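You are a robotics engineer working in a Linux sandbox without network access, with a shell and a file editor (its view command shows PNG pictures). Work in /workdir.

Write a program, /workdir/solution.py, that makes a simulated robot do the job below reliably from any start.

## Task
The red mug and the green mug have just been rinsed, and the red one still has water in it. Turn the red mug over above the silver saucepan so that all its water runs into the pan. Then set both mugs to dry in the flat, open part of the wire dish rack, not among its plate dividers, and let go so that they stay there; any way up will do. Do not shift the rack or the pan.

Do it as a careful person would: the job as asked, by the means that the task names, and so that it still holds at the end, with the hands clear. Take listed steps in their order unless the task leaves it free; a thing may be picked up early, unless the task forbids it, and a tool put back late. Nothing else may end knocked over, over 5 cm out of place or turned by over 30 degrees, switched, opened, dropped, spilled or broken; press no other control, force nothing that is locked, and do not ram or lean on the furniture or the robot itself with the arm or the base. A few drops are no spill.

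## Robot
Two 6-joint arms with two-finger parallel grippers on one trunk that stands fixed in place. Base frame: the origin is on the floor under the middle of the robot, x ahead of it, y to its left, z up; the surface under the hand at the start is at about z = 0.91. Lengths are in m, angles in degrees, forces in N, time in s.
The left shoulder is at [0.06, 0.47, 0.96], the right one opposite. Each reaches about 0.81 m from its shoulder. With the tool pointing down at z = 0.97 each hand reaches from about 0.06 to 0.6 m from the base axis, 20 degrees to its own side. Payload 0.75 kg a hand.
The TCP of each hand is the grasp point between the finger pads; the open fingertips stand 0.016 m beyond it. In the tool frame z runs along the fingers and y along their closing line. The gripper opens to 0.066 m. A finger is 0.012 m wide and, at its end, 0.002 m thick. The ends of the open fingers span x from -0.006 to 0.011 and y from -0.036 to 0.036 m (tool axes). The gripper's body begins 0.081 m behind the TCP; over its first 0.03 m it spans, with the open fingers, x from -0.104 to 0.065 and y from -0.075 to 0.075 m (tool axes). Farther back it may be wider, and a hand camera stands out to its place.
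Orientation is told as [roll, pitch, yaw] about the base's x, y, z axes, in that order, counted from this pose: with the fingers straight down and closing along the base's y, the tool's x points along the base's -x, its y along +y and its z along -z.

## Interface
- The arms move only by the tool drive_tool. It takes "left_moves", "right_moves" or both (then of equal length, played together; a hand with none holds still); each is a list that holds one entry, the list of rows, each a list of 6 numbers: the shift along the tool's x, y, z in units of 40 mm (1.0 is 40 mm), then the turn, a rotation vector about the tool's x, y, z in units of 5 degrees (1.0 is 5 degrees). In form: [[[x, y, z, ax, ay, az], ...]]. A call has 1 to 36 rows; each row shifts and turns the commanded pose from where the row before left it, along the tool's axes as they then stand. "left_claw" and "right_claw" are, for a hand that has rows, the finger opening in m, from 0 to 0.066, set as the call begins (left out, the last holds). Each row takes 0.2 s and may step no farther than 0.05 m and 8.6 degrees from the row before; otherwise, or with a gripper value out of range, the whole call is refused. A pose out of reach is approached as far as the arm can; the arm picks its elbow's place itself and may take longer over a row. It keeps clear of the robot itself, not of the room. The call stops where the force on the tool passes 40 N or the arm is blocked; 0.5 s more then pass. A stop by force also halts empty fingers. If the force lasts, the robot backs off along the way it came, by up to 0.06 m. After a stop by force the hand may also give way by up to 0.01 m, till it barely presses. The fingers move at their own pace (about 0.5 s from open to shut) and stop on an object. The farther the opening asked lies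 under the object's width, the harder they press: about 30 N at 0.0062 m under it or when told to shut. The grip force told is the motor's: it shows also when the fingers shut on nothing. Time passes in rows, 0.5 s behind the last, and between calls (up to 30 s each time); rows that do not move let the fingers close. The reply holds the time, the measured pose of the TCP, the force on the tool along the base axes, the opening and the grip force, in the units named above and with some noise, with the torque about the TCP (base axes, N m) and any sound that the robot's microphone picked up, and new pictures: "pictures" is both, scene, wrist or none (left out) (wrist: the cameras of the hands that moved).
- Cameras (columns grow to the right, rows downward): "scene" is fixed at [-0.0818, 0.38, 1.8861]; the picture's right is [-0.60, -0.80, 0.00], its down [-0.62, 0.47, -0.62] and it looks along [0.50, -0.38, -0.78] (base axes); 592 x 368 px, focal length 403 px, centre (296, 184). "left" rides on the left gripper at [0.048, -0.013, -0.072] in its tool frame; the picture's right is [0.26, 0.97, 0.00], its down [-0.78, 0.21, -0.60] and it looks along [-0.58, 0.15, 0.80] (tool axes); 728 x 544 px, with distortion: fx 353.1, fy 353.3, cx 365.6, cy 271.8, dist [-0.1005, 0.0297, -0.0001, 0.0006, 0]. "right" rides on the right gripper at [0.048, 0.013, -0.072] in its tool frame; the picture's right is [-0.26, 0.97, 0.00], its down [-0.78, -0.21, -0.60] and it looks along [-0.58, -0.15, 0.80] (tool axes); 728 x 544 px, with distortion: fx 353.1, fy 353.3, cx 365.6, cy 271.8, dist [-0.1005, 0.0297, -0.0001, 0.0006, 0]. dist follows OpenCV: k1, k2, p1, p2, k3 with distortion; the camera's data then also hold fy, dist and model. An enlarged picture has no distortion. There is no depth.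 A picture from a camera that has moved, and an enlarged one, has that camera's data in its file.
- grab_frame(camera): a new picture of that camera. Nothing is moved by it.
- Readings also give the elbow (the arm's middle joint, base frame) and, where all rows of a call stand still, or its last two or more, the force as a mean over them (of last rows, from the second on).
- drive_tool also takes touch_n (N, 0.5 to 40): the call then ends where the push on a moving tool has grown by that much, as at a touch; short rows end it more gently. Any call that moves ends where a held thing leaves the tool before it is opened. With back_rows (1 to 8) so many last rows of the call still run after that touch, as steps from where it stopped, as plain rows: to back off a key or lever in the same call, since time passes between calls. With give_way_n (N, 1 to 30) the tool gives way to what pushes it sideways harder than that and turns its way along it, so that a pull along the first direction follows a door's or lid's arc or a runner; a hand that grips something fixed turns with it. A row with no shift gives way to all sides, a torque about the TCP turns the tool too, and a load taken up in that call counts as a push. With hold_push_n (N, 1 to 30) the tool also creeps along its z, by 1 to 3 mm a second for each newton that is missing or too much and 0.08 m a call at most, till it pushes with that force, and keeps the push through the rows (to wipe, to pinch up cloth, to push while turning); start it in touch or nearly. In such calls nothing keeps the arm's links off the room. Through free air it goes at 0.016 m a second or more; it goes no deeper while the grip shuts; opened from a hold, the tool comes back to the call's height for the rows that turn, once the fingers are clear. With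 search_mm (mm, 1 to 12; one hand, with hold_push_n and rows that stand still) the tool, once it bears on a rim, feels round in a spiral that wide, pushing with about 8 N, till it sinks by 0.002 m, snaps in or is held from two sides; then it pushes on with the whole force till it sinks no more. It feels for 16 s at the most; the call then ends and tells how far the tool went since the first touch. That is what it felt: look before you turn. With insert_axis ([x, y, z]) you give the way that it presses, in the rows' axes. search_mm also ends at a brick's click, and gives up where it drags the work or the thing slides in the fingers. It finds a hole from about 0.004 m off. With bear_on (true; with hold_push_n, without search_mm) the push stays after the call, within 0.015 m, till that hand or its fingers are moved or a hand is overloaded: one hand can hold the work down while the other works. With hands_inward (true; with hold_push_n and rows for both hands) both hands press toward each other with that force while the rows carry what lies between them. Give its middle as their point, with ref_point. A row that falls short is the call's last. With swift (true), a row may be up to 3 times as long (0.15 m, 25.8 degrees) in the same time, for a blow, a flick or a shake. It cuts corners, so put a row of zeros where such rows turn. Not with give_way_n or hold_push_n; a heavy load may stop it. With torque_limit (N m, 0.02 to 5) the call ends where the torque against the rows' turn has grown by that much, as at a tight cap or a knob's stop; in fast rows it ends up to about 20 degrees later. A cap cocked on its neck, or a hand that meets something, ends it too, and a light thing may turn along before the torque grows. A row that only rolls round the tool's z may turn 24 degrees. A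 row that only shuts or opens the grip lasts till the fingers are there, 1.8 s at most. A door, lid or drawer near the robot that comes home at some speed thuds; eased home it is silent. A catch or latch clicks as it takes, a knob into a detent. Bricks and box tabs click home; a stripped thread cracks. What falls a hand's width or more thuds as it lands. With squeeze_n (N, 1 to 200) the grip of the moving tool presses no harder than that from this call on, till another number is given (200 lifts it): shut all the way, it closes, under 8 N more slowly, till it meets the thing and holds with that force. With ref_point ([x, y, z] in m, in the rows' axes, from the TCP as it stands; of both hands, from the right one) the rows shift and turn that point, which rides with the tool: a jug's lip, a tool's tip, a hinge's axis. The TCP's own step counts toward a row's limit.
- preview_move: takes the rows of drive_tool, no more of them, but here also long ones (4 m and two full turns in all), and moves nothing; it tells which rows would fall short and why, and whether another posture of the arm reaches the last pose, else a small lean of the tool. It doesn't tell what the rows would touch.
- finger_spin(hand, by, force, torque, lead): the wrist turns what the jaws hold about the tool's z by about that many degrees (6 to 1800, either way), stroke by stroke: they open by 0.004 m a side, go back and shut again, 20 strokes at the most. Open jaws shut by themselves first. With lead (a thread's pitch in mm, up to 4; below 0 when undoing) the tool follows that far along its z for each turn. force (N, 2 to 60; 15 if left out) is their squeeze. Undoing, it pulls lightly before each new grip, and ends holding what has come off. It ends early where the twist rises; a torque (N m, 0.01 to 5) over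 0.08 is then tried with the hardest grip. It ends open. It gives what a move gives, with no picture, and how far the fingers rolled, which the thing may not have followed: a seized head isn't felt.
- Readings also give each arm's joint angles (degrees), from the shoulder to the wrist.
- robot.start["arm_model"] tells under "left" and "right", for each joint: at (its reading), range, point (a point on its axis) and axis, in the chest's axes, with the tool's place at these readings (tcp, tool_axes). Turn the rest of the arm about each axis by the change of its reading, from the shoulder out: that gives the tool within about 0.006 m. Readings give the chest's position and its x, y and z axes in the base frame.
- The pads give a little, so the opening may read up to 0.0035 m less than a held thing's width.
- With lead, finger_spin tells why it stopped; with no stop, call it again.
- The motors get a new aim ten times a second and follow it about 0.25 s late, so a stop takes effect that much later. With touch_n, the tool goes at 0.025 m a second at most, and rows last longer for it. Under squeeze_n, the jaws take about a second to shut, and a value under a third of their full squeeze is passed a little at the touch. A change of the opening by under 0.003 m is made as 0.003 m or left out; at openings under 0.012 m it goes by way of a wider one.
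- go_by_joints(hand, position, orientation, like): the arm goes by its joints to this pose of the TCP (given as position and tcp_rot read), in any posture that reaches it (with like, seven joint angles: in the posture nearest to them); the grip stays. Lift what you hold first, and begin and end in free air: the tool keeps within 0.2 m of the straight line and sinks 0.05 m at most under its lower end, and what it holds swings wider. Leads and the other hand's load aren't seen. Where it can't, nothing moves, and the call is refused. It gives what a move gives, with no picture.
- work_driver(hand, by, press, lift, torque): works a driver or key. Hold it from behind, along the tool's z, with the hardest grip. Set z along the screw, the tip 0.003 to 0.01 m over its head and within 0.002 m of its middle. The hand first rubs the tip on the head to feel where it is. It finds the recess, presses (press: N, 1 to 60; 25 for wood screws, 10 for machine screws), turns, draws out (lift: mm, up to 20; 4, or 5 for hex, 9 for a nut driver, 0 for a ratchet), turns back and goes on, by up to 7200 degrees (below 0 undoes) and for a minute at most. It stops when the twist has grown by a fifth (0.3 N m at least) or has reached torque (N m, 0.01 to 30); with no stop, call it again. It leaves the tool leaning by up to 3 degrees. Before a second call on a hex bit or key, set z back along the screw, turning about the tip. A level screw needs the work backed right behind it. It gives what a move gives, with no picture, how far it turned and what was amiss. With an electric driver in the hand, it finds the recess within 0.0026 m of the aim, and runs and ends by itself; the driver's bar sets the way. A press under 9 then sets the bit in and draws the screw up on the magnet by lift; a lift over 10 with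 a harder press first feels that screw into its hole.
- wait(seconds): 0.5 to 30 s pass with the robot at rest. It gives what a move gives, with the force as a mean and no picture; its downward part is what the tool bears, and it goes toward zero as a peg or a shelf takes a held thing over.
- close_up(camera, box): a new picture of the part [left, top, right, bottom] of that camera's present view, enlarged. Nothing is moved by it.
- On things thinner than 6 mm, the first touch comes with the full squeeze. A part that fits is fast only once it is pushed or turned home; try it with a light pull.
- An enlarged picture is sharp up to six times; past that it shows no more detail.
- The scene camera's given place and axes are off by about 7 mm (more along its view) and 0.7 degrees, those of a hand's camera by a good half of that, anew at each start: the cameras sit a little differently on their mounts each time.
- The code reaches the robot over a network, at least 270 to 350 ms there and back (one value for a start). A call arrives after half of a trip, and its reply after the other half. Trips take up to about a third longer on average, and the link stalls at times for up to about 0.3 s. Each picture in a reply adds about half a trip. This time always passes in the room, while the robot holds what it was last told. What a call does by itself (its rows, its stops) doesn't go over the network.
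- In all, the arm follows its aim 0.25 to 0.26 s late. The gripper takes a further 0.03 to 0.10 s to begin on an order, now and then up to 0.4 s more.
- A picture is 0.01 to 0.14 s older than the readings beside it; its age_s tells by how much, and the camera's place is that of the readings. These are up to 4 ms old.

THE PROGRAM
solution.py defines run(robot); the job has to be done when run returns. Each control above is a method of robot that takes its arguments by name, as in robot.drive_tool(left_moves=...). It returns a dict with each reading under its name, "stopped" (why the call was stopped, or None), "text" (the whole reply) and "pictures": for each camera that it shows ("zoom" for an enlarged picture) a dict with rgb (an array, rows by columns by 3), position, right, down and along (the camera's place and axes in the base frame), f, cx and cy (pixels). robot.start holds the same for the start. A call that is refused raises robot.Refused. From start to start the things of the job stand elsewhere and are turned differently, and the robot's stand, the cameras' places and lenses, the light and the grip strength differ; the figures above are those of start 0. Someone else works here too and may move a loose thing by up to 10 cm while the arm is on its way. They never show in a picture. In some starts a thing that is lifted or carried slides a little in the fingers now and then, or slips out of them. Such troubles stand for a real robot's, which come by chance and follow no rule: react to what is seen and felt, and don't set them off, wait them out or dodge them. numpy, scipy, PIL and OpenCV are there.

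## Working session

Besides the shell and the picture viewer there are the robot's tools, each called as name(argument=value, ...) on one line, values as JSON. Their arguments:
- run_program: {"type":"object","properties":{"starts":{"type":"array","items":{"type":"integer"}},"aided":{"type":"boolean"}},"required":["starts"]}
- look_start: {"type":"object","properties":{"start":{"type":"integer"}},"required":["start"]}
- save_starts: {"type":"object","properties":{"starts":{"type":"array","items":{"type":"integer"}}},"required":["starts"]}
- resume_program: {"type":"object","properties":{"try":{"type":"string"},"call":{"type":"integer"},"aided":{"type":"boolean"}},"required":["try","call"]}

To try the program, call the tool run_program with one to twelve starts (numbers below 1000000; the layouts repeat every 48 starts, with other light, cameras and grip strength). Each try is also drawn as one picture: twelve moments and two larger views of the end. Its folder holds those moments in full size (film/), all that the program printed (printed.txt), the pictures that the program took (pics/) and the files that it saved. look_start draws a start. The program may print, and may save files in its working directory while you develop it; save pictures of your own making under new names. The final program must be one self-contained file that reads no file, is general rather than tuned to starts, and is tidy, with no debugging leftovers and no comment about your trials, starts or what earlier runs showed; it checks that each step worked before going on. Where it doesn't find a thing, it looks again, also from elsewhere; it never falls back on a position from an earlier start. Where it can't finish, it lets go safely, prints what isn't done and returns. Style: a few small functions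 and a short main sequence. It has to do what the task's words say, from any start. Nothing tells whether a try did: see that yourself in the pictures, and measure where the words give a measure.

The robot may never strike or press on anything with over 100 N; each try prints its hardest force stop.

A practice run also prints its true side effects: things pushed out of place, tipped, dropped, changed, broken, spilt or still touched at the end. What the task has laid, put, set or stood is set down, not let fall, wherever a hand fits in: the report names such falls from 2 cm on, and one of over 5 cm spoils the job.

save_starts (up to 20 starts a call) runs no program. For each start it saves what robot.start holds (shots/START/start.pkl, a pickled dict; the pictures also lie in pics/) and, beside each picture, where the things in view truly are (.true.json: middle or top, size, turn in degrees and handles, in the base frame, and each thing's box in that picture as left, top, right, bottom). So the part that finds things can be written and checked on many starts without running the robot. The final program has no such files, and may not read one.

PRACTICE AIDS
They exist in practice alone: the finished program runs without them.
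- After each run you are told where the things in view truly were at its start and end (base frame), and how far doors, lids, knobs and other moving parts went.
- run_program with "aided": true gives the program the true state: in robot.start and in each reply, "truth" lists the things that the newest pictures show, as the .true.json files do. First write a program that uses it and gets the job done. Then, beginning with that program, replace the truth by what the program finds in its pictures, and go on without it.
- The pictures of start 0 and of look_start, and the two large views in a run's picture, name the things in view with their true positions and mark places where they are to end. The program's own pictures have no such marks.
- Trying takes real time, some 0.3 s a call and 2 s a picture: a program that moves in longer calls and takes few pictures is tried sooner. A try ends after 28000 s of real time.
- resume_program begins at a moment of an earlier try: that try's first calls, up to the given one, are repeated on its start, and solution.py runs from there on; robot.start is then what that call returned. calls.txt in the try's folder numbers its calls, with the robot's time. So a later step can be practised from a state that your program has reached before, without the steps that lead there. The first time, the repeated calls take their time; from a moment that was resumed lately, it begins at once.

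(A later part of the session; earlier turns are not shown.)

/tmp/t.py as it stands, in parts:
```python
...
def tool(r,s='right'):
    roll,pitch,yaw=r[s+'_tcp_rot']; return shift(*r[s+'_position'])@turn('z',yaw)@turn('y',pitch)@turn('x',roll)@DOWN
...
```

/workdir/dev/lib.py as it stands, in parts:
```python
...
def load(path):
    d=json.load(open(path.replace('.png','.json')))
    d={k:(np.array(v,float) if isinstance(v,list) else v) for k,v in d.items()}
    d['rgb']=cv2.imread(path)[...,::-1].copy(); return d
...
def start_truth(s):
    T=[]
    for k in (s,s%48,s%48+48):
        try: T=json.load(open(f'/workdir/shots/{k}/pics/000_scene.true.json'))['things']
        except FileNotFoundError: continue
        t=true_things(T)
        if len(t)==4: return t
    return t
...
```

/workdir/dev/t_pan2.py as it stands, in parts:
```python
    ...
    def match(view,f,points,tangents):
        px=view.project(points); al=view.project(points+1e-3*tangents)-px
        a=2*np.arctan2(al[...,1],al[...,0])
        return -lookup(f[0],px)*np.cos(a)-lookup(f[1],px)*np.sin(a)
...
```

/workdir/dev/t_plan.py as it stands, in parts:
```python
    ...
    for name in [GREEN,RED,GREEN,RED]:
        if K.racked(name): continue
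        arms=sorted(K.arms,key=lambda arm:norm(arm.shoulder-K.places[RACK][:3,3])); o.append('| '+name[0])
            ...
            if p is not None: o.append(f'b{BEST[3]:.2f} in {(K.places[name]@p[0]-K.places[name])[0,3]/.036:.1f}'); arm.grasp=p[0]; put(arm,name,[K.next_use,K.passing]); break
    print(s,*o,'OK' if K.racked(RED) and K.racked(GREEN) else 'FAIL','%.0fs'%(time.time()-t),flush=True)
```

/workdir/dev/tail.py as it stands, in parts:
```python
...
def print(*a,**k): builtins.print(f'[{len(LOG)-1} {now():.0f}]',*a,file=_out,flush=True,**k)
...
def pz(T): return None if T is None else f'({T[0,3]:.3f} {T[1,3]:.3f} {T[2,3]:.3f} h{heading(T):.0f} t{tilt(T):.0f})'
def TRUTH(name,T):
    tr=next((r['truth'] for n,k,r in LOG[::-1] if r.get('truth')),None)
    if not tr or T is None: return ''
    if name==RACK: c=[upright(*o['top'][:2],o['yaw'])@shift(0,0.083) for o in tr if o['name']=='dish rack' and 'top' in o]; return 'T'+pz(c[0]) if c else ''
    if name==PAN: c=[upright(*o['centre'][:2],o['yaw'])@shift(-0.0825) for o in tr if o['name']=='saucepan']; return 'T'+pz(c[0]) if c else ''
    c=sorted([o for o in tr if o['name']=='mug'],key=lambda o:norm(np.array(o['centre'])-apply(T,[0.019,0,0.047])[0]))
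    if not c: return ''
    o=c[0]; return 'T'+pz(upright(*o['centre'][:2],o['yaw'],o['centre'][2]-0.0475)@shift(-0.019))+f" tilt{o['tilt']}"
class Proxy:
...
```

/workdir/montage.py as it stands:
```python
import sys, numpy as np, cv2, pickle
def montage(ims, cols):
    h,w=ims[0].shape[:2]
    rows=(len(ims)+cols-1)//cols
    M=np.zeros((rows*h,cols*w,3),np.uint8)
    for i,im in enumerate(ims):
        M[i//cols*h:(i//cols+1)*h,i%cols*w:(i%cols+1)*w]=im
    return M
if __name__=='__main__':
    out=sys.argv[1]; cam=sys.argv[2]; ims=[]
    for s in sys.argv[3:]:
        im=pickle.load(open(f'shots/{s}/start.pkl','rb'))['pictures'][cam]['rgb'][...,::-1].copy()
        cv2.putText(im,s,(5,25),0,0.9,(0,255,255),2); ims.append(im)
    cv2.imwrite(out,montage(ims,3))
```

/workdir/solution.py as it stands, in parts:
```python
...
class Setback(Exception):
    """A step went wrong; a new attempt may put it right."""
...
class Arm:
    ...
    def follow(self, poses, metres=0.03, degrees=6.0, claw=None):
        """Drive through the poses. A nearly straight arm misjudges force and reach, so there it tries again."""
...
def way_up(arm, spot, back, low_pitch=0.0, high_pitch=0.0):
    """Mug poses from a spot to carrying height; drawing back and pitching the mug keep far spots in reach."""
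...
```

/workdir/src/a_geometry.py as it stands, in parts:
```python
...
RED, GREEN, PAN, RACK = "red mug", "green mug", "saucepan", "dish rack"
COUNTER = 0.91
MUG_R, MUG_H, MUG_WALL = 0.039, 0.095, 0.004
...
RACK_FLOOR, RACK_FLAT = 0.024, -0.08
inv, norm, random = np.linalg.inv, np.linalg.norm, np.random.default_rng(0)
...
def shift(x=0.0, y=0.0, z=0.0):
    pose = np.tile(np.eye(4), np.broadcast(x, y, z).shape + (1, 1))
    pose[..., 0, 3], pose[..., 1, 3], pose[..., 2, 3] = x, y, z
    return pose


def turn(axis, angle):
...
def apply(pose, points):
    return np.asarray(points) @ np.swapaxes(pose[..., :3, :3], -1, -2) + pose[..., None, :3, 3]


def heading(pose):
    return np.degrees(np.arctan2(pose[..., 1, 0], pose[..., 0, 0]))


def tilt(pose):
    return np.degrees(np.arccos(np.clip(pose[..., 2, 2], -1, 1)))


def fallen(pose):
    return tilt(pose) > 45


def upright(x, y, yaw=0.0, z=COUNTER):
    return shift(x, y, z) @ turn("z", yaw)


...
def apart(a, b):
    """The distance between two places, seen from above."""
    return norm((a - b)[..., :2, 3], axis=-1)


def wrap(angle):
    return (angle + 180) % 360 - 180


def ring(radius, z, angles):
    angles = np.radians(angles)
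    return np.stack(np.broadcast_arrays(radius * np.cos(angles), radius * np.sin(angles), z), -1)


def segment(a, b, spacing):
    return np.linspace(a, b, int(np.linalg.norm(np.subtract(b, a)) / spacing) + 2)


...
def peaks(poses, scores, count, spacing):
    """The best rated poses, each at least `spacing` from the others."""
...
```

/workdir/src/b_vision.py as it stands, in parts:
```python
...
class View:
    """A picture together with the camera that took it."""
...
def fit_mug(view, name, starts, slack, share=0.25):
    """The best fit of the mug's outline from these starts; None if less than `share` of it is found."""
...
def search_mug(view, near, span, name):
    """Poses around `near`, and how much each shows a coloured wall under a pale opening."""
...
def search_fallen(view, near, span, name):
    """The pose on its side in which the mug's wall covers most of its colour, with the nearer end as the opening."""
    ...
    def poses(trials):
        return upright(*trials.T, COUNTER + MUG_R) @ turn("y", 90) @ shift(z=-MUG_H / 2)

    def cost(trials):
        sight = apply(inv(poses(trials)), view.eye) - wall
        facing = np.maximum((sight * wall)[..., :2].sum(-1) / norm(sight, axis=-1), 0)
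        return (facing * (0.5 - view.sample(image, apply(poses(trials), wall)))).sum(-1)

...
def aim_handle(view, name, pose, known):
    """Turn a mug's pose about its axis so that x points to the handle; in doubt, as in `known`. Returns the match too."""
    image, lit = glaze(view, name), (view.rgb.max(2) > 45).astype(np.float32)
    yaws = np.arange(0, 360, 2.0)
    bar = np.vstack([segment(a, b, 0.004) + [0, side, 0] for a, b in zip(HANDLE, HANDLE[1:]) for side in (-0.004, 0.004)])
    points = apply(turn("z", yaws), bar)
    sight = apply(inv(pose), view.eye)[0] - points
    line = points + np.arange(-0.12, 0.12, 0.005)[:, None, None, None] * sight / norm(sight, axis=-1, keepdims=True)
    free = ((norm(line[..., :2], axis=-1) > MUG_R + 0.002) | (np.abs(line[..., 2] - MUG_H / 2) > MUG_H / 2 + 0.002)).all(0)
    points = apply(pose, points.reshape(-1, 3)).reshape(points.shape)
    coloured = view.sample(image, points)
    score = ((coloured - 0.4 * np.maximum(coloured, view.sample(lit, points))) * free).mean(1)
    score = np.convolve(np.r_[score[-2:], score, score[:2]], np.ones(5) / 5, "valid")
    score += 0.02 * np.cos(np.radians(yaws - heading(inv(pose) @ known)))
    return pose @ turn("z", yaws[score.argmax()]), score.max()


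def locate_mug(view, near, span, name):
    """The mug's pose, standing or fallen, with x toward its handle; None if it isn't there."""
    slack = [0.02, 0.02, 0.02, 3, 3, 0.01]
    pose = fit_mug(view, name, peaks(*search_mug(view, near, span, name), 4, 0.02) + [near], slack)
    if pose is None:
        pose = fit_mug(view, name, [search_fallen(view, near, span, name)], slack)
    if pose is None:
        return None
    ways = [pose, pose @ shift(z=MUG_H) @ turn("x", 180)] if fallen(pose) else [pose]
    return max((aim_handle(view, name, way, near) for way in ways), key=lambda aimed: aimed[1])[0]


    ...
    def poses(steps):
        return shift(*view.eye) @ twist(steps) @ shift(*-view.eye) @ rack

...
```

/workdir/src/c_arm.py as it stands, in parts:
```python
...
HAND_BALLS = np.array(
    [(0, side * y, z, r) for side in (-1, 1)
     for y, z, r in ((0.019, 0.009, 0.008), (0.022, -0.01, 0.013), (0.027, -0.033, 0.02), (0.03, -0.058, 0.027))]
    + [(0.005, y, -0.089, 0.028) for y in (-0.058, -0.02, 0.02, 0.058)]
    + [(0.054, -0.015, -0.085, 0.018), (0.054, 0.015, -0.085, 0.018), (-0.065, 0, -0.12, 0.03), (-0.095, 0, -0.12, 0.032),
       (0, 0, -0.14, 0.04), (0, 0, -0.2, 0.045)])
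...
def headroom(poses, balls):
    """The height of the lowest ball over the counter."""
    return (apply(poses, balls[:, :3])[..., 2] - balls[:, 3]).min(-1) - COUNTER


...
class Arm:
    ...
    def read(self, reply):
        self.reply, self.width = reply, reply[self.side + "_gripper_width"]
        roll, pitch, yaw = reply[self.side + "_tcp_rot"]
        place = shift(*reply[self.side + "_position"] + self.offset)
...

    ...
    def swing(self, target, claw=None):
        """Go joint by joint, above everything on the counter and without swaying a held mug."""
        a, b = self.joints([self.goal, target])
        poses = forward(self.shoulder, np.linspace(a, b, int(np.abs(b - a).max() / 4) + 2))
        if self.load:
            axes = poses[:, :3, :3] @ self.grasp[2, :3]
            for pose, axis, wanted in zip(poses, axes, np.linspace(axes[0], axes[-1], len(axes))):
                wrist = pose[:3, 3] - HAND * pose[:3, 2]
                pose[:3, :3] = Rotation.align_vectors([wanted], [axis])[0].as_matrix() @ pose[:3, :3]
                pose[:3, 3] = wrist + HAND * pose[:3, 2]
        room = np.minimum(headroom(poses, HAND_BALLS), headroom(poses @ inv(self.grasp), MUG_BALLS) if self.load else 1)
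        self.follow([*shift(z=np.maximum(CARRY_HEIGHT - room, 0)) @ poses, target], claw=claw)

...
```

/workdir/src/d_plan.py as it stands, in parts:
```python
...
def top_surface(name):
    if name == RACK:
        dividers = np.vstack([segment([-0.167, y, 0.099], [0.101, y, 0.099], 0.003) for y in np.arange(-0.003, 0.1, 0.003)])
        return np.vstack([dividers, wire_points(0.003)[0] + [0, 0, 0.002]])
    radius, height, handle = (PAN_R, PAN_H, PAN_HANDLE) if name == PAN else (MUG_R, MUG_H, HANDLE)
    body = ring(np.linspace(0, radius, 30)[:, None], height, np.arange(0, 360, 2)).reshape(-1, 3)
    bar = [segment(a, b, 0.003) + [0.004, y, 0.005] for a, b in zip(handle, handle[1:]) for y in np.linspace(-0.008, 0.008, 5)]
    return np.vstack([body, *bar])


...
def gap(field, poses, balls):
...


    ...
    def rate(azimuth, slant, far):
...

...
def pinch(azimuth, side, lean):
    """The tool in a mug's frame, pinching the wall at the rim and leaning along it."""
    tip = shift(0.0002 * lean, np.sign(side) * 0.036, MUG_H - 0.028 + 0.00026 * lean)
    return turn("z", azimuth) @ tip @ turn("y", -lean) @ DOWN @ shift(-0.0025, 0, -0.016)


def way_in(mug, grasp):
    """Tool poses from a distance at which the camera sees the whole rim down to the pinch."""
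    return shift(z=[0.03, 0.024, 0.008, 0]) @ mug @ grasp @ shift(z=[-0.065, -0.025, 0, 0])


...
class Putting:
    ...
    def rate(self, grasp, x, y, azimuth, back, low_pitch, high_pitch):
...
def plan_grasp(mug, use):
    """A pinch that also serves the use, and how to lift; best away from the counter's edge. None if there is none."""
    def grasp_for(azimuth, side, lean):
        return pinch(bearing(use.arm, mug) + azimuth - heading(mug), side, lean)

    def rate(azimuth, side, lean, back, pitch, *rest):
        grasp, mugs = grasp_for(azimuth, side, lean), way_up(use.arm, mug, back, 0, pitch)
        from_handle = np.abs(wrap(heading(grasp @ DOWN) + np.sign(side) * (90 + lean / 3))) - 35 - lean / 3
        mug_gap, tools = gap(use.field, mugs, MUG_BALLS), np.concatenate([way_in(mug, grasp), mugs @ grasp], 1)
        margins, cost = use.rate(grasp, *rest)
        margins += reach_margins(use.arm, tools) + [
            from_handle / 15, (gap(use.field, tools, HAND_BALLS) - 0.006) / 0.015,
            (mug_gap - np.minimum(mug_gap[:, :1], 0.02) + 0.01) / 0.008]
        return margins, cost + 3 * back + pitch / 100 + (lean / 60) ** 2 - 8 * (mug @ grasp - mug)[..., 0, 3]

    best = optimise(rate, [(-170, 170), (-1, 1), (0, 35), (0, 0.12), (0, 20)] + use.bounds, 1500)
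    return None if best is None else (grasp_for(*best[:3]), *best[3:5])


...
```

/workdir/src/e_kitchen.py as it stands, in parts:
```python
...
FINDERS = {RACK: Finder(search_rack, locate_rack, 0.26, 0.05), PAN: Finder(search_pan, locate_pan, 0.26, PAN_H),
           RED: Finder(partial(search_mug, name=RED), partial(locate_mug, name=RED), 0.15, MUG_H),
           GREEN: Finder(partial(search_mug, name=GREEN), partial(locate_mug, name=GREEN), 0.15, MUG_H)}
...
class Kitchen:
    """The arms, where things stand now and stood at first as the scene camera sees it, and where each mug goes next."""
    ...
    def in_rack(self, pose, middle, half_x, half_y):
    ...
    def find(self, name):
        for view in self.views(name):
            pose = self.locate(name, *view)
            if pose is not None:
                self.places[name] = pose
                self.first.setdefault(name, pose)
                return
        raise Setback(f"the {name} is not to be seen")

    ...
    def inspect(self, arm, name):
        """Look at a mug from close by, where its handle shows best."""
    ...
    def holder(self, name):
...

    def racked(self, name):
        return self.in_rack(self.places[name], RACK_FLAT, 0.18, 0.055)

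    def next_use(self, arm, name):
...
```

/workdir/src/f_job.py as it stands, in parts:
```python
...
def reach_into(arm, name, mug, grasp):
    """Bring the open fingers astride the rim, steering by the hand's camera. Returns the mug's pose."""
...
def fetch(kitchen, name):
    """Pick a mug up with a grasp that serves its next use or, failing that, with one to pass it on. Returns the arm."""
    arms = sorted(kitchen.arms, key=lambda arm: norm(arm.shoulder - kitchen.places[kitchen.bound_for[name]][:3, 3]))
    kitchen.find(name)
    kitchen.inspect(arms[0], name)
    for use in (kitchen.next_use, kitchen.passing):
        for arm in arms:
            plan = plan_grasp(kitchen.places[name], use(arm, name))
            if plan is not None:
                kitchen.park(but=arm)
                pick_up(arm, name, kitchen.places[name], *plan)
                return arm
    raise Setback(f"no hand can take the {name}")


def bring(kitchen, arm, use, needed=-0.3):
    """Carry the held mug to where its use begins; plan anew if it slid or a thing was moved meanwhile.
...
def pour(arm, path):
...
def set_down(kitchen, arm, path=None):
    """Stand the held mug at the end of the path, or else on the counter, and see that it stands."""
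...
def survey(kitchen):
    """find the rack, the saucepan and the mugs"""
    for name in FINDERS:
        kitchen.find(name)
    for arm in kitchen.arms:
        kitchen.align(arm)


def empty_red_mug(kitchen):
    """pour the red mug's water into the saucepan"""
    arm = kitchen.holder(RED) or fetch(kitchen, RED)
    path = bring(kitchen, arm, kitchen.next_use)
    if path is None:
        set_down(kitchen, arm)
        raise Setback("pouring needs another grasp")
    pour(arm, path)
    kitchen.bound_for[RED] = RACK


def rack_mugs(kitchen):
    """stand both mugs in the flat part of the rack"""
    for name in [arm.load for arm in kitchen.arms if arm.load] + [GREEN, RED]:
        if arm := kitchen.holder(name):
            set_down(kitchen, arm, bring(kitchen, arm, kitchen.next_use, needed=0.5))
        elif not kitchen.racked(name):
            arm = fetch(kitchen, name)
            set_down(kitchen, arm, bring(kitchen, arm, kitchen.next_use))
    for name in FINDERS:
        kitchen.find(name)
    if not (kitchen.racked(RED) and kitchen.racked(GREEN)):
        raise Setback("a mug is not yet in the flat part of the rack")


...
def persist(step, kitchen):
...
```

View /workdir/v/lying.png

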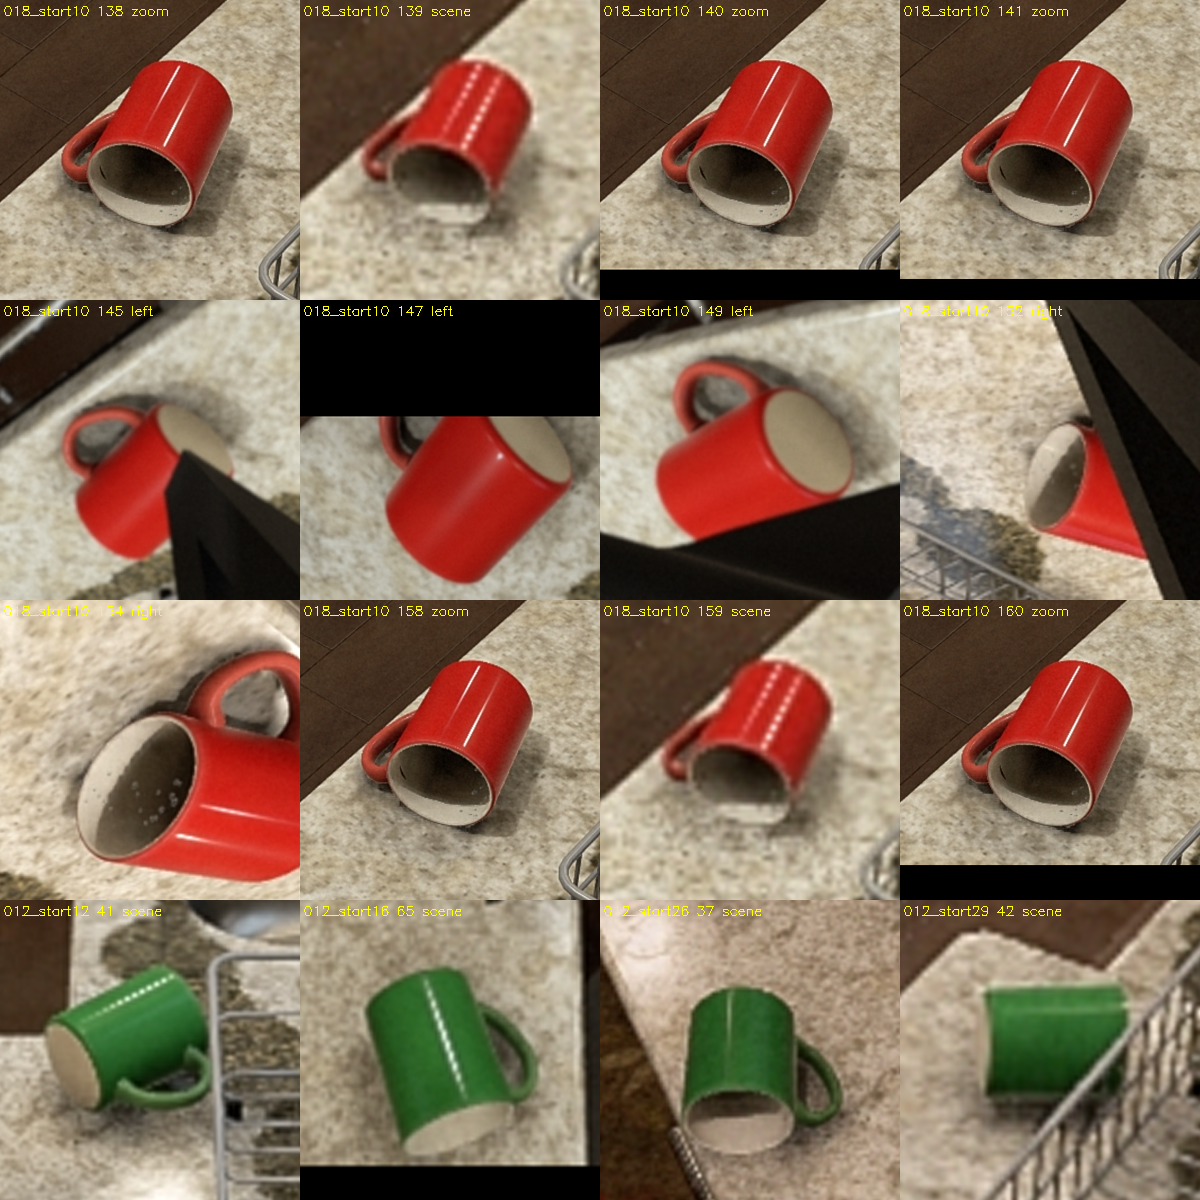

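```bash
cd /workdir; sed -i 's/sight = apply(inv(poses(trials)), view.eye) - wall/sight = apply(inv(poses(trials)), [view.eye]) - wall/' src/b_vision.py; python3 dev/t_lying.py 018_start10 012_start12 012_start16 012_start26 012_start29
```

```text
018_start10 138 zoom red mug [30, 30, 16, 20, 3, 114] [np.float64(0.38), np.float64(0.14)] (array([-13.,   3.,  -1.]), 0) 0.7s
018_start10 139 scene red mug [56, 48, 57, 30, 2] [np.float64(0.15)] (array([-16.,  30.,  17.]), 63) 0.2s
018_start10 145 left red mug [36, 28, 33, 34, 16, 72] [np.float64(0.39), np.float64(0.47)] (array([  7., -19.,  -2.]), -5) 0.9s
018_start10 147 left red mug [13, 6, 8, 6, 23, 73] [np.float64(0.09), np.float64(0.11)] (array([ 9., -4., -3.]), 0) 0.9s
018_start10 149 left red mug [12, 12, 9, 24, 15, 64] [np.float64(0.17), np.float64(0.43)] (array([-8.,  4., -1.]), -8) 0.9s
018_start10 152 right red mug [33, 33, 8, 27, 3, 42] [] None 0.7s
018_start10 154 right red mug [10, 16, 6, 11, 3, 87] [np.float64(0.33), np.float64(0.23)] (array([-11.,  49.,   0.]), -1) 0.9s
018_start10 185 left red mug [35, 24, 37, 34, 15, 77] [np.float64(0.36), np.float64(0.48)] (array([  7., -20.,  -2.]), -7) 0.8s
018_start10 214 right red mug [15, 5, 17, 3, 24, 81] [np.float64(0.37), np.float64(0.25)] (array([-12.,  49.,   2.]), 1) 0.8s
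012_start12 41 scene green mug [31, 22, 34, 28, 1, 105] [np.float64(0.23), np.float64(0.35)] (array([-7., -5.,  1.]), -1) 0.5s
012_start12 44 right green mug [0, 0, 0, 0, 1, 0] [] None 0.5s
012_start12 60 right green mug [4, 0, 12, 0, 0, 0] [] None 0.6s
012_start12 80 right green mug [17, 23, 20, 2, 2, 14] [] None 0.6s
012_start12 96 scene red mug [10, 22, 32, 36, 15, 112] [np.float64(0.03), np.float64(0.01)] (array([-5., -1., -1.]), 2) 0.7s
012_start16 65 scene green mug [21, 9, 12, 15, 28, 121] [np.float64(0.3), np.float64(0.01)] (array([-8.,  2., -1.]), -1) 0.7s
012_start16 68 right red mug [0, 0, 0, 0, 0, 0] [] None 0.6s
012_start16 107 scene red mug [43, 38, 51, 43, 13, 109] [np.float64(0.01), np.float64(0.23)] (array([-8.,  7., -1.]), -2) 0.7s
012_start26 37 scene green mug [28, 14, 39, 34, 20, 99] [np.float64(0.17), np.float64(0.01)] (array([  2., -24.,  -1.]), 4) 0.6s
012_start26 40 right red mug [11, 18, 12, 10, 0, 18] [] None 0.6s
012_start26 61 right red mug [15, 7, 14, 15, 0, 18] [] None 0.7s
012_start26 120 scene red mug [24, 12, 25, 27, 26, 83] [np.float64(0.26), np.float64(0.44)] (array([  1., -21.,  -3.]), 2) 0.7s
012_start29 42 scene green mug [75, 49, 75, 74, 44] [np.float64(0.06)] (array([ 2.,  7., 17.]), -151) 0.3s
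012_start29 45 right green mug [23, 18, 22, 24, 18, 120] [np.float64(0.02), np.float64(0.0)] (array([ 40., -29.,  16.]), 173) 0.6s
012_start29 83 right green mug [29, 34, 16, 21, 27, 98] [np.float64(0.02), np.float64(0.01)] (array([ 39., -24.,  15.]), 173) 0.6s
012_start29 99 scene red mug [52, 54, 34, 25, 42] [np.float64(0.06)] (array([-29.,  32.,  17.]), -46) 0.2s
```

View /workdir/v/lying.png

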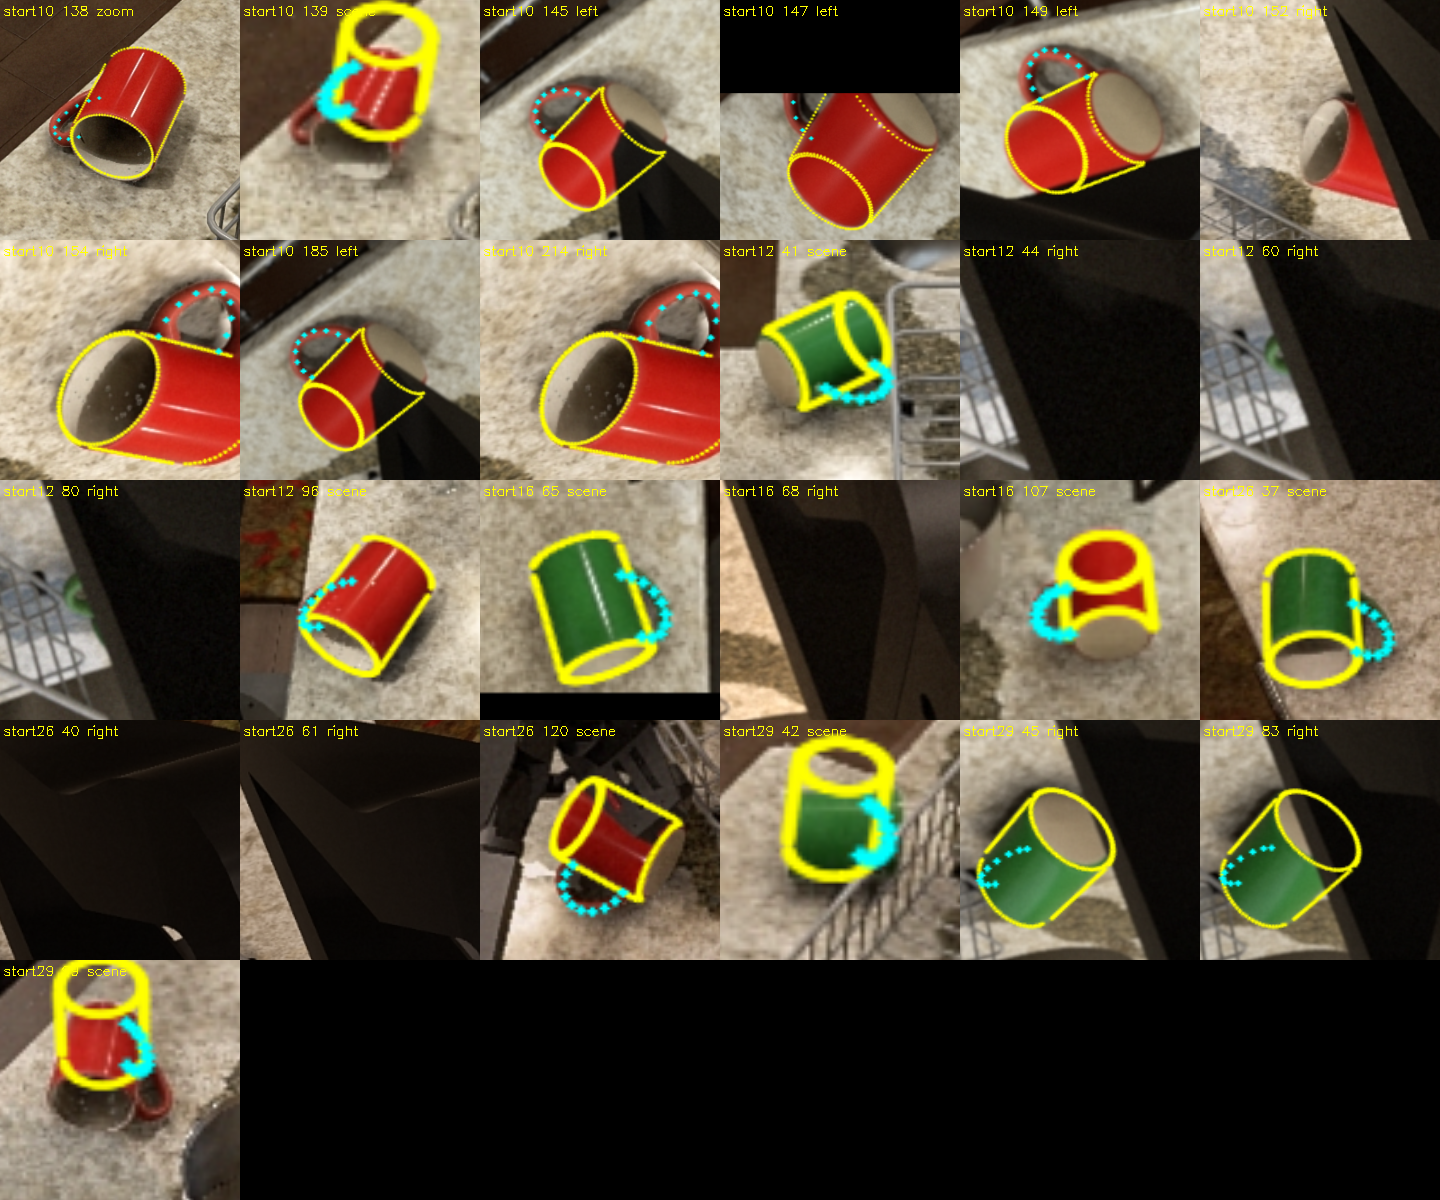

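```bash
cd /workdir; python3 - <<'E'
def sub(f,a,b):
    s=open(f).read(); assert s.count(a)==1,(f,a,s.count(a)); open(f,'w').write(s.replace(a,b))
sub('src/b_vision.py','''    score += 0.02 * np.cos(np.radians(yaws - heading(inv(pose) @ known)))
    return pose @ turn("z", yaws[score.argmax()]), score.max()
''','''    poses = pose @ turn("z", yaws)
    score += 0.01 * (poses * known)[:, :3, :3].sum((1, 2))
    return poses[score.argmax()], score.max()
''')
sub('src/b_vision.py','''    slack = [0.02, 0.02, 0.02, 3, 3, 0.01]
    pose = fit_mug(view, name, peaks(*search_mug(view, near, span, name), 4, 0.02) + [near], slack)
    if pose is None:
        pose = fit_mug(view, name, [search_fallen(view, near, span, name)], slack)
    if pose is None:
''','''    starts = peaks(*search_mug(view, near, span, name), 4, 0.02) + [near, search_fallen(view, near, span, name)]
    pose = fit_mug(view, name, starts, [0.02, 0.02, 0.02, 3, 3, 0.01])
    if pose is None:
''')
sub('src/d_plan.py','''    body = ring(np.linspace(0, radius, 30)[:, None], height, np.arange(0, 360, 2)).reshape(-1, 3)
''','''    profile = np.vstack([segment([0, 0, height], [radius, 0, height], 0.003), segment([radius, 0, height], [radius, 0, 0], 0.003)])
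    body = apply(turn("z", np.arange(0, 360, 2)), profile).reshape(-1, 3)
''')
sub('src/d_plan.py','MUG_H - 0.028 + 0.00026 * lean)','MUG_H - 0.028 + 0.00026 * np.abs(lean))')
sub('src/d_plan.py','return shift(z=[0.03, 0.024, 0.008, 0]) @ mug @ grasp @','return mug @ shift(z=[0.03, 0.024, 0.008, 0]) @ grasp @')
sub('src/d_plan.py','(90 + lean / 3))) - 35 - lean / 3','(90 + lean / 3))) - 35 - np.abs(lean) / 3')
sub('src/d_plan.py','''            from_handle / 15, (gap(use.field, tools, HAND_BALLS) - 0.006) / 0.015,
''','''            from_handle / 15, (np.minimum(gap(use.field, tools, HAND_BALLS), headroom(tools, HAND_BALLS)) - 0.006) / 0.015,
''')
sub('src/d_plan.py','''(-1, 1), (0, 35), (0, 0.12), (0, 20)] + use.bounds, 1500)''','''(-1, 1), (-60, 60) if fallen(mug) else (0, 35), (0, 0.12), (0, 20)] + use.bounds, 1500)''')
sub('src/c_arm.py','''        if self.load:
            axes =''','''        if self.load and not fallen(self.goal @ inv(self.grasp)):
            axes =''')
E
cat > dev/t_fallplan.py <<'E'
exec(open('/workdir/dev/lib.py').read())
np.set_printoptions(precision=2)
class R: pass
_optimise=optimise
def optimise(rate,bounds,count,needed=0.0):
    global LEAST,BEST
    best=_optimise(rate,bounds,count,-99); margins,cost=rate(*best[:,None,None]); LEAST=np.array([m.min() for m in margins]); BEST=best
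    return best if LEAST.min()>needed else None
for s in map(int,sys.argv[1:]):
    rng=np.random.default_rng(s)
    r=R(); r.start=pickle.load(open(f'shots/{s}/start.pkl','rb')); K=Kitchen(r); L,Rt=K.arms
    K.places=start_truth(s); K.first=dict(K.places); K.bound_for[RED]=RACK
    K.places[GREEN]=K.places[RACK]@shift(0.12*np.sign(K.places[RACK][1,0]),RACK_FLAT,RACK_FLOOR)
    for yaw in range(0,360,45):
        x=max(K.first[RED][0,3],K.first[GREEN][0,3])+0.01; y=rng.uniform(0,0.3); roll=rng.choice([-68,68])
        K.places[RED]=upright(x,y,yaw,COUNTER+MUG_R)@turn('y',90)@turn('z',roll)@shift(z=-MUG_H/2); o=[]
        for use,arm in [(u,a) for u in (K.next_use,K.passing) for a in K.arms]:
            p=plan_grasp(K.places[RED],use(arm,RED)); o.append(f'{arm.side[0]}-{use.__name__[:4]} {LEAST.min():.1f}({LEAST.argmin()})')
            if p is not None: o.append(f'OK lean {BEST[2]:.0f} tool tilt {180-tilt(K.places[RED]@p[0]):.0f}'); break
        print(s,f'{x:.2f} {y:.2f}',yaw,roll,*o,flush=True)
E
(python3 dev/t_fallplan.py 0 10 > v/p0.txt &  python3 dev/t_fallplan.py 14 21 > v/p1.txt; wait); cat v/p0.txt v/p1.txt
```

```text
0 0.39 0.19 0 68 l-next -2.0(7) r-next -2.2(4) l-pass -2.1(7) r-pass -2.1(4)
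0 0.39 0.01 45 -68 l-next -1.2(7) r-next -3.9(4) l-pass -1.2(7) r-pass -3.9(4)
0 0.39 0.00 90 -68 l-next 1.1(7) OK lean -30 tool tilt 60
0 0.39 0.27 135 68 l-next 0.8(4) OK lean -43 tool tilt 47
0 0.39 0.18 180 68 l-next 1.4(7) OK lean -26 tool tilt 70
0 0.39 0.16 225 68 l-next 1.0(7) OK lean 29 tool tilt 73
0 0.39 0.28 270 -68 l-next 0.9(1) OK lean 41 tool tilt 63
0 0.39 0.00 315 68 l-next -3.1(4) r-next -2.7(7) l-pass -3.1(4) r-pass -2.7(7)
10 0.56 0.29 0 -68 l-next -2.3(7) r-next -4.7(4) l-pass -2.1(7) r-pass -4.8(4)
10 0.56 0.25 45 -68 l-next 0.1(7) OK lean -60 tool tilt 35
10 0.56 0.04 90 68 l-next 0.1(1) OK lean 42 tool tilt 64
10 0.56 0.04 135 68 l-next 0.2(1) OK lean -40 tool tilt 62
10 0.56 0.21 180 -68 l-next 0.4(1) OK lean -45 tool tilt 45
10 0.56 0.13 225 68 l-next 0.4(1) OK lean 39 tool tilt 64
10 0.56 0.29 270 -68 l-next 0.5(1) OK lean -59 tool tilt 51
10 0.56 0.10 315 68 l-next -3.9(4) r-next -1.4(4) l-pass -3.9(4) r-pass -1.5(4)
14 0.38 0.25 0 68 l-next -2.1(7) r-next -2.5(4) l-pass -1.2(7) r-pass -2.5(4)
14 0.38 0.21 45 -68 l-next 0.1(4) OK lean -54 tool tilt 65
14 0.38 0.26 90 -68 l-next 0.7(1) OK lean 41 tool tilt 59
14 0.38 0.16 135 68 l-next 0.6(1) OK lean 48 tool tilt 68
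14 0.38 0.23 180 -68 l-next 0.6(2) OK lean 41 tool tilt 63
14 0.38 0.14 225 68 l-next 0.6(1) OK lean 41 tool tilt 59
14 0.38 0.17 270 68 l-next 0.4(1) OK lean 51 tool tilt 61
14 0.38 0.02 315 68 l-next -3.1(4) r-next -1.5(2) l-pass -3.1(4) r-pass 1.0(7) OK lean -59 tool tilt 44
21 0.42 0.23 0 -68 l-next -2.6(7) r-next -2.5(4) l-pass -2.5(7) r-pass -2.5(4)
21 0.42 0.21 45 68 l-next -0.1(7) r-next -7.1(4) l-pass -0.1(7) r-pass -7.1(4)
21 0.42 0.03 90 -68 l-next 1.2(8) OK lean -34 tool tilt 56
21 0.42 0.29 135 68 l-next 1.2(2) OK lean -42 tool tilt 48
21 0.42 0.13 180 68 l-next 1.1(1) OK lean -30 tool tilt 60
21 0.42 0.29 225 -68 l-next 1.5(2) OK lean -35 tool tilt 57
21 0.42 0.20 270 68 l-next 1.0(1) OK lean 47 tool tilt 66
21 0.42 0.20 315 -68 l-next -1.6(4) r-next -0.5(7) l-pass -1.6(4) r-pass -0.4(7)
```

```bash
cd /workdir; python3 - <<'E'
def sub(f,a,b):
    s=open(f).read(); assert s.count(a)==1,(f,a,s.count(a)); open(f,'w').write(s.replace(a,b))
sub('src/f_job.py','''    kitchen.find(name)
    kitchen.inspect(arms[0], name)''','''    kitchen.inspect(arms[0], name)''')
sub('src/f_job.py','''    arm = kitchen.holder(RED) or fetch(kitchen, RED)
    path = bring(kitchen, arm, kitchen.next_use)
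    if path is None:
        set_down(kitchen, arm)
        raise Setback("pouring needs another grasp")
    pour(arm, path)
    kitchen.bound_for[RED] = RACK
''','''    if not kitchen.holder(RED) and fallen(kitchen.find(RED)):
        print("Not done: the red mug has fallen over, and what it held is spilt")
    else:
        arm = kitchen.holder(RED) or fetch(kitchen, RED)
        path = bring(kitchen, arm, kitchen.next_use)
        if path is None:
            set_down(kitchen, arm)
            raise Setback("pouring needs another grasp")
        pour(arm, path)
    kitchen.bound_for[RED] = RACK
''')
sub('src/f_job.py','''        elif not kitchen.racked(name):
''','''        elif not kitchen.racked(kitchen.find(name)):
''')
sub('src/f_job.py','''    for name in FINDERS:
        kitchen.find(name)
    if not (kitchen.racked(RED) and kitchen.racked(GREEN)):
''','''    kitchen.find(RACK)
    if not all(kitchen.racked(kitchen.find(name)) for name in (RED, GREEN)):
''')
sub('src/e_kitchen.py','''                self.first.setdefault(name, pose)
                return
''','''                self.first.setdefault(name, pose)
                return pose
''')
sub('src/e_kitchen.py','''    def racked(self, name):
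        return self.in_rack(self.places[name], RACK_FLAT, 0.18, 0.055)
''','''    def racked(self, mug):
        return self.in_rack(mug @ shift(z=MUG_H / 2), RACK_FLAT, 0.18, 0.055)
''')
s=open('dev/t_plan.py').read().replace('K.racked(name)','K.racked(K.places[name])').replace('K.racked(RED)','K.racked(K.places[RED])').replace('K.racked(GREEN)','K.racked(K.places[GREEN])'); open('dev/t_plan.py','w').write(s)
E
cat > dev/x_drop.py <<'E'

_pick=pick_up; DROPPED=set()
def pick_up(arm,name,mug,grasp,back,pitch):
    if name in DROPPED: return _pick(arm,name,mug,grasp,back,pitch)
    mug=reach_into(arm,name,mug,grasp); DROPPED.add(name)
    arm.load,arm.grasp=name,grasp
    arm.follow([arm.goal]*5,claw=0.0)
    n=4+int(abs(mug[1,3])*1e5)%4
    arm.follow(way_up(arm,mug,back,0,pitch)[1:n]@grasp,metres=0.008)
    print('== LET SLIP',name,n,pz(arm.tool@inv(grasp)),'fingers',(mug@grasp-mug)[:2,3]/.036)
    arm.follow([arm.goal]*4,claw=0.009)
    arm.follow([arm.goal]*4,claw=0.0)
def experiment(robot):
    kitchen=Kitchen(robot); kitchen.bound_for[RED]=RACK
    for step in (survey,rack_mugs,clear_hands): print(step.__name__,persist(step,kitchen))
E
python3 - <<'E'
s=open('/workdir/dev/tail.py').read()
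s=s.replace("""    o=c[0]; return 'T'+pz""","""    o=c[0]
    if o['tilt']>45: return f"T{o['centre']} yaw{o['yaw']} tilt{o['tilt']} mine {apply(T,[0.019,0,0.0475])[0]} axis {heading(T@turn('y',-90)):.0f}"
    return 'T'+pz""")
open('/workdir/dev/tail.py','w').write(s)
E
cat src/*.py dev/tail.py dev/x_drop.py > solution.py; python3 -c "import solution"; rm -f out.txt; python3 - <<'E'
exec(open('/workdir/dev/lib.py').read())
D=pickle.load(open('/workdir/dev/survey.pkl','rb')); print(type(D),len(D)); k=list(D)[0] if isinstance(D,dict) else 0; print(k,type(D[k]),list(D[k])[:10] if isinstance(D[k],dict) else [type(x) for x in D[k]])
E
ls dev
```

```text
<class 'dict'> 12
0 <class 'dict'> ['start', 'truth', 'scene', 'zooms', 'lrack', 'rrack', 'rpan', 'rred', 'lend', 'zend']
base.py
err.pkl
exp_grip.py
exp_slip.py
hand.pkl
kin0.py
l_calls.py
l_edge.py
l_force.py
l_lay.py
l_lying.py
l_tip.py
lib.py
m1.py
m2.py
pan.pkl
rk.py
survey.pkl
t_coarse.py
t_err.py
t_fallplan.py
t_fill.py
t_hand.py
t_hand2.py
t_loc.py
t_lying.py
t_neg.py
t_pan.py
t_pan2.py
t_pan3.py
t_ph.py
t_plan.py
t_plan2.py
t_pour.py
t_rack.py
t_rack2.py
t_ridge.py
t_rk.py
t_rk2.py
t_rk3.py
t_rk4.py
t_rk5.py
tail.py
viz.py
x_drop.py
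```

```bash
cd /workdir; cat > dev/t_reg.py <<'E'
exec(open('/workdir/dev/lib.py').read())
import re
OLD={}
for f in sorted(glob.glob('old/v18/[ab]_*.py')): exec(open(f).read(),OLD)
for run in sys.argv[1:]:
    L=pickle.load(open(f'{run}/log.pkl','rb')); o=[]
    for l in open(f'{run}/out.txt'):
        m=re.match(r'\[(\d+) \d+\] locate (\w+ mug) (\S+) (None|\(\S+ \S+ \S+ h\S+ t0\)) T\((\S+) (\S+) (\S+) h(\S+) t0\) tilt(\d+)',l)
        if not m or int(m[1])>170 or (m[4]=='None' and len(o)>16): continue
        p=list(L[int(m[1])][2]['pictures'].values())[0]; near=upright(float(m[5])+0.01,float(m[6])-0.01,float(m[8])+90,float(m[7]))
        a=OLD['locate_mug'](OLD['View'](p),near,float(m[3]),m[2]); b=locate_mug(View(p),near,float(m[3]),m[2])
        if a is None or b is None: o.append(f'{m[1]}:{a is not None}/{b is not None}{"" if b is None else "F"*int(fallen(b))}')
        else: o.append(f'{m[1]}:{apart(a,b)*1000:.0f},{wrap(heading(a)-float(m[8])):.0f}/{wrap(heading(b)-float(m[8])):.0f}'+'F'*int(fallen(b)))
    print(run[5:],*o,flush=True)
E
(python3 dev/t_reg.py runs/018_start{9,12,22,31,38} > v/p0.txt &  python3 dev/t_reg.py runs/018_start{39,40,43,46,47} > v/p1.txt; wait); cat v/p0.txt v/p1.txt
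```

```text
018_start9 8:0,-3/-3 10:False/False 11:0,1/1 20:0,-2/-2 23:0,2/2 44:0,1/1 60:0,1/1 66:0,0/0 79:0,-1/-1 80:0,1/1 82:0,1/1 102:0,-2/-2 116:0,0/0 117:0,-2/-2 120:0,-3/-3 143:0,1/1 158:0,-0/-0 161:0,-0/-0 162:0,1/1
018_start12 8:0,2/2 10:0,-1/-1 21:0,0/0 23:0,2/2 44:0,-1/-1 59:0,-1/-1 71:0,2/2 72:0,-1/-1 74:0,-2/-2 95:0,1/1 109:0,-0/-0 110:0,3/3 113:0,-2/-2 133:False/False 148:0,21/21 151:0,19/19 152:0,1/1
018_start22 8:0,-1/-1 10:0,1/1 21:0,-0/-0 24:0,-3/-3 44:0,-0/2 60:0,1/1 75:0,1/1 76:0,1/1 78:0,-1/-1 96:0,1/1 109:0,1/1 110:0,2/-0 113:0,4/4 134:0,2/2 150:0,2/2 153:0,-0/-0 154:0,-0/-0
018_start31 8:0,41/41 10:0,51/51 19:0,40/40 22:0,2/2 41:0,51/51
018_start38 8:0,-2/-0 10:0,18/16 21:0,-2/-0 24:0,-2/-2 46:0,20/18 62:0,20/18 78:0,-0/-0 79:0,20/18 81:0,-2/-2 103:0,-0/-0 118:0,-2/-2 119:0,-0/-0 122:0,5/5 145:0,92/120 159:0,0/0 162:0,0/0 163:0,-0/-0
018_start39 8:0,1/1 10:0,2/2 21:0,1/1 23:0,-0/-0 43:0,0/0 58:0,2/2 71:0,1/1 72:0,0/0 75:0,2/2 96:0,0/0 111:0,-2/-2 112:0,0/0 115:0,36/30 135:0,120/120 151:0,-3/-3 154:0,-4/-4 155:0,-2/-2
018_start40 8:0,-1/-1 10:0,0/0 21:0,-1/-1 24:0,-1/-1 40:0,2/2 57:False/False 69:0,-2/0 70:0,2/2 72:0,-0/-0 88:0,-1/1 102:0,145/147 103:0,-1/1 106:0,1/1 115:0,-0/-0 117:0,1/1 137:0,147/149 152:0,1/1 155:0,1/1 156:0,148/156
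018_start43 8:0,3/3 10:False/False 11:0,2/2 22:0,3/3 25:0,-4/-4 39:0,2/2 54:0,2/2 59:0,2/2 74:0,2/2 75:0,2/2 77:0,-0/-0 95:0,57/59 109:0,2/2 110:0,2/2 113:0,-2/-2 122:0,2/2 124:0,-5/-5 145:0,2/2 159:0,3/3 162:0,2/2 163:0,2/2
018_start46 8:0,-1/-1 10:0,3/3 21:0,-0/-0 24:0,6/6 42:0,3/3 58:0,4/4 81:0,3/3 95:0,-2/-2 96:0,2/2 98:0,-1/-1 117:0,-2/-2 131:0,0/0 132:0,-2/-2 135:0,-4/-4 153:0,0/0 167:0,-1/-1 170:0,3/-1
018_start47 8:0,-0/-0 10:False/False 11:0,1/1 20:0,-1/-1 22:0,-5/-5 38:0,2/2 53:0,2/2 67:0,-2/-2 68:0,2/2 70:0,-2/-2 76:0,2/2 78:0,-3/-3 94:0,-2/-2 108:0,2/2 109:0,-2/-2 111:0,-2/-2 128:0,2/2 141:0,-0/-0 144:0,-0/-0 145:0,2/2
```

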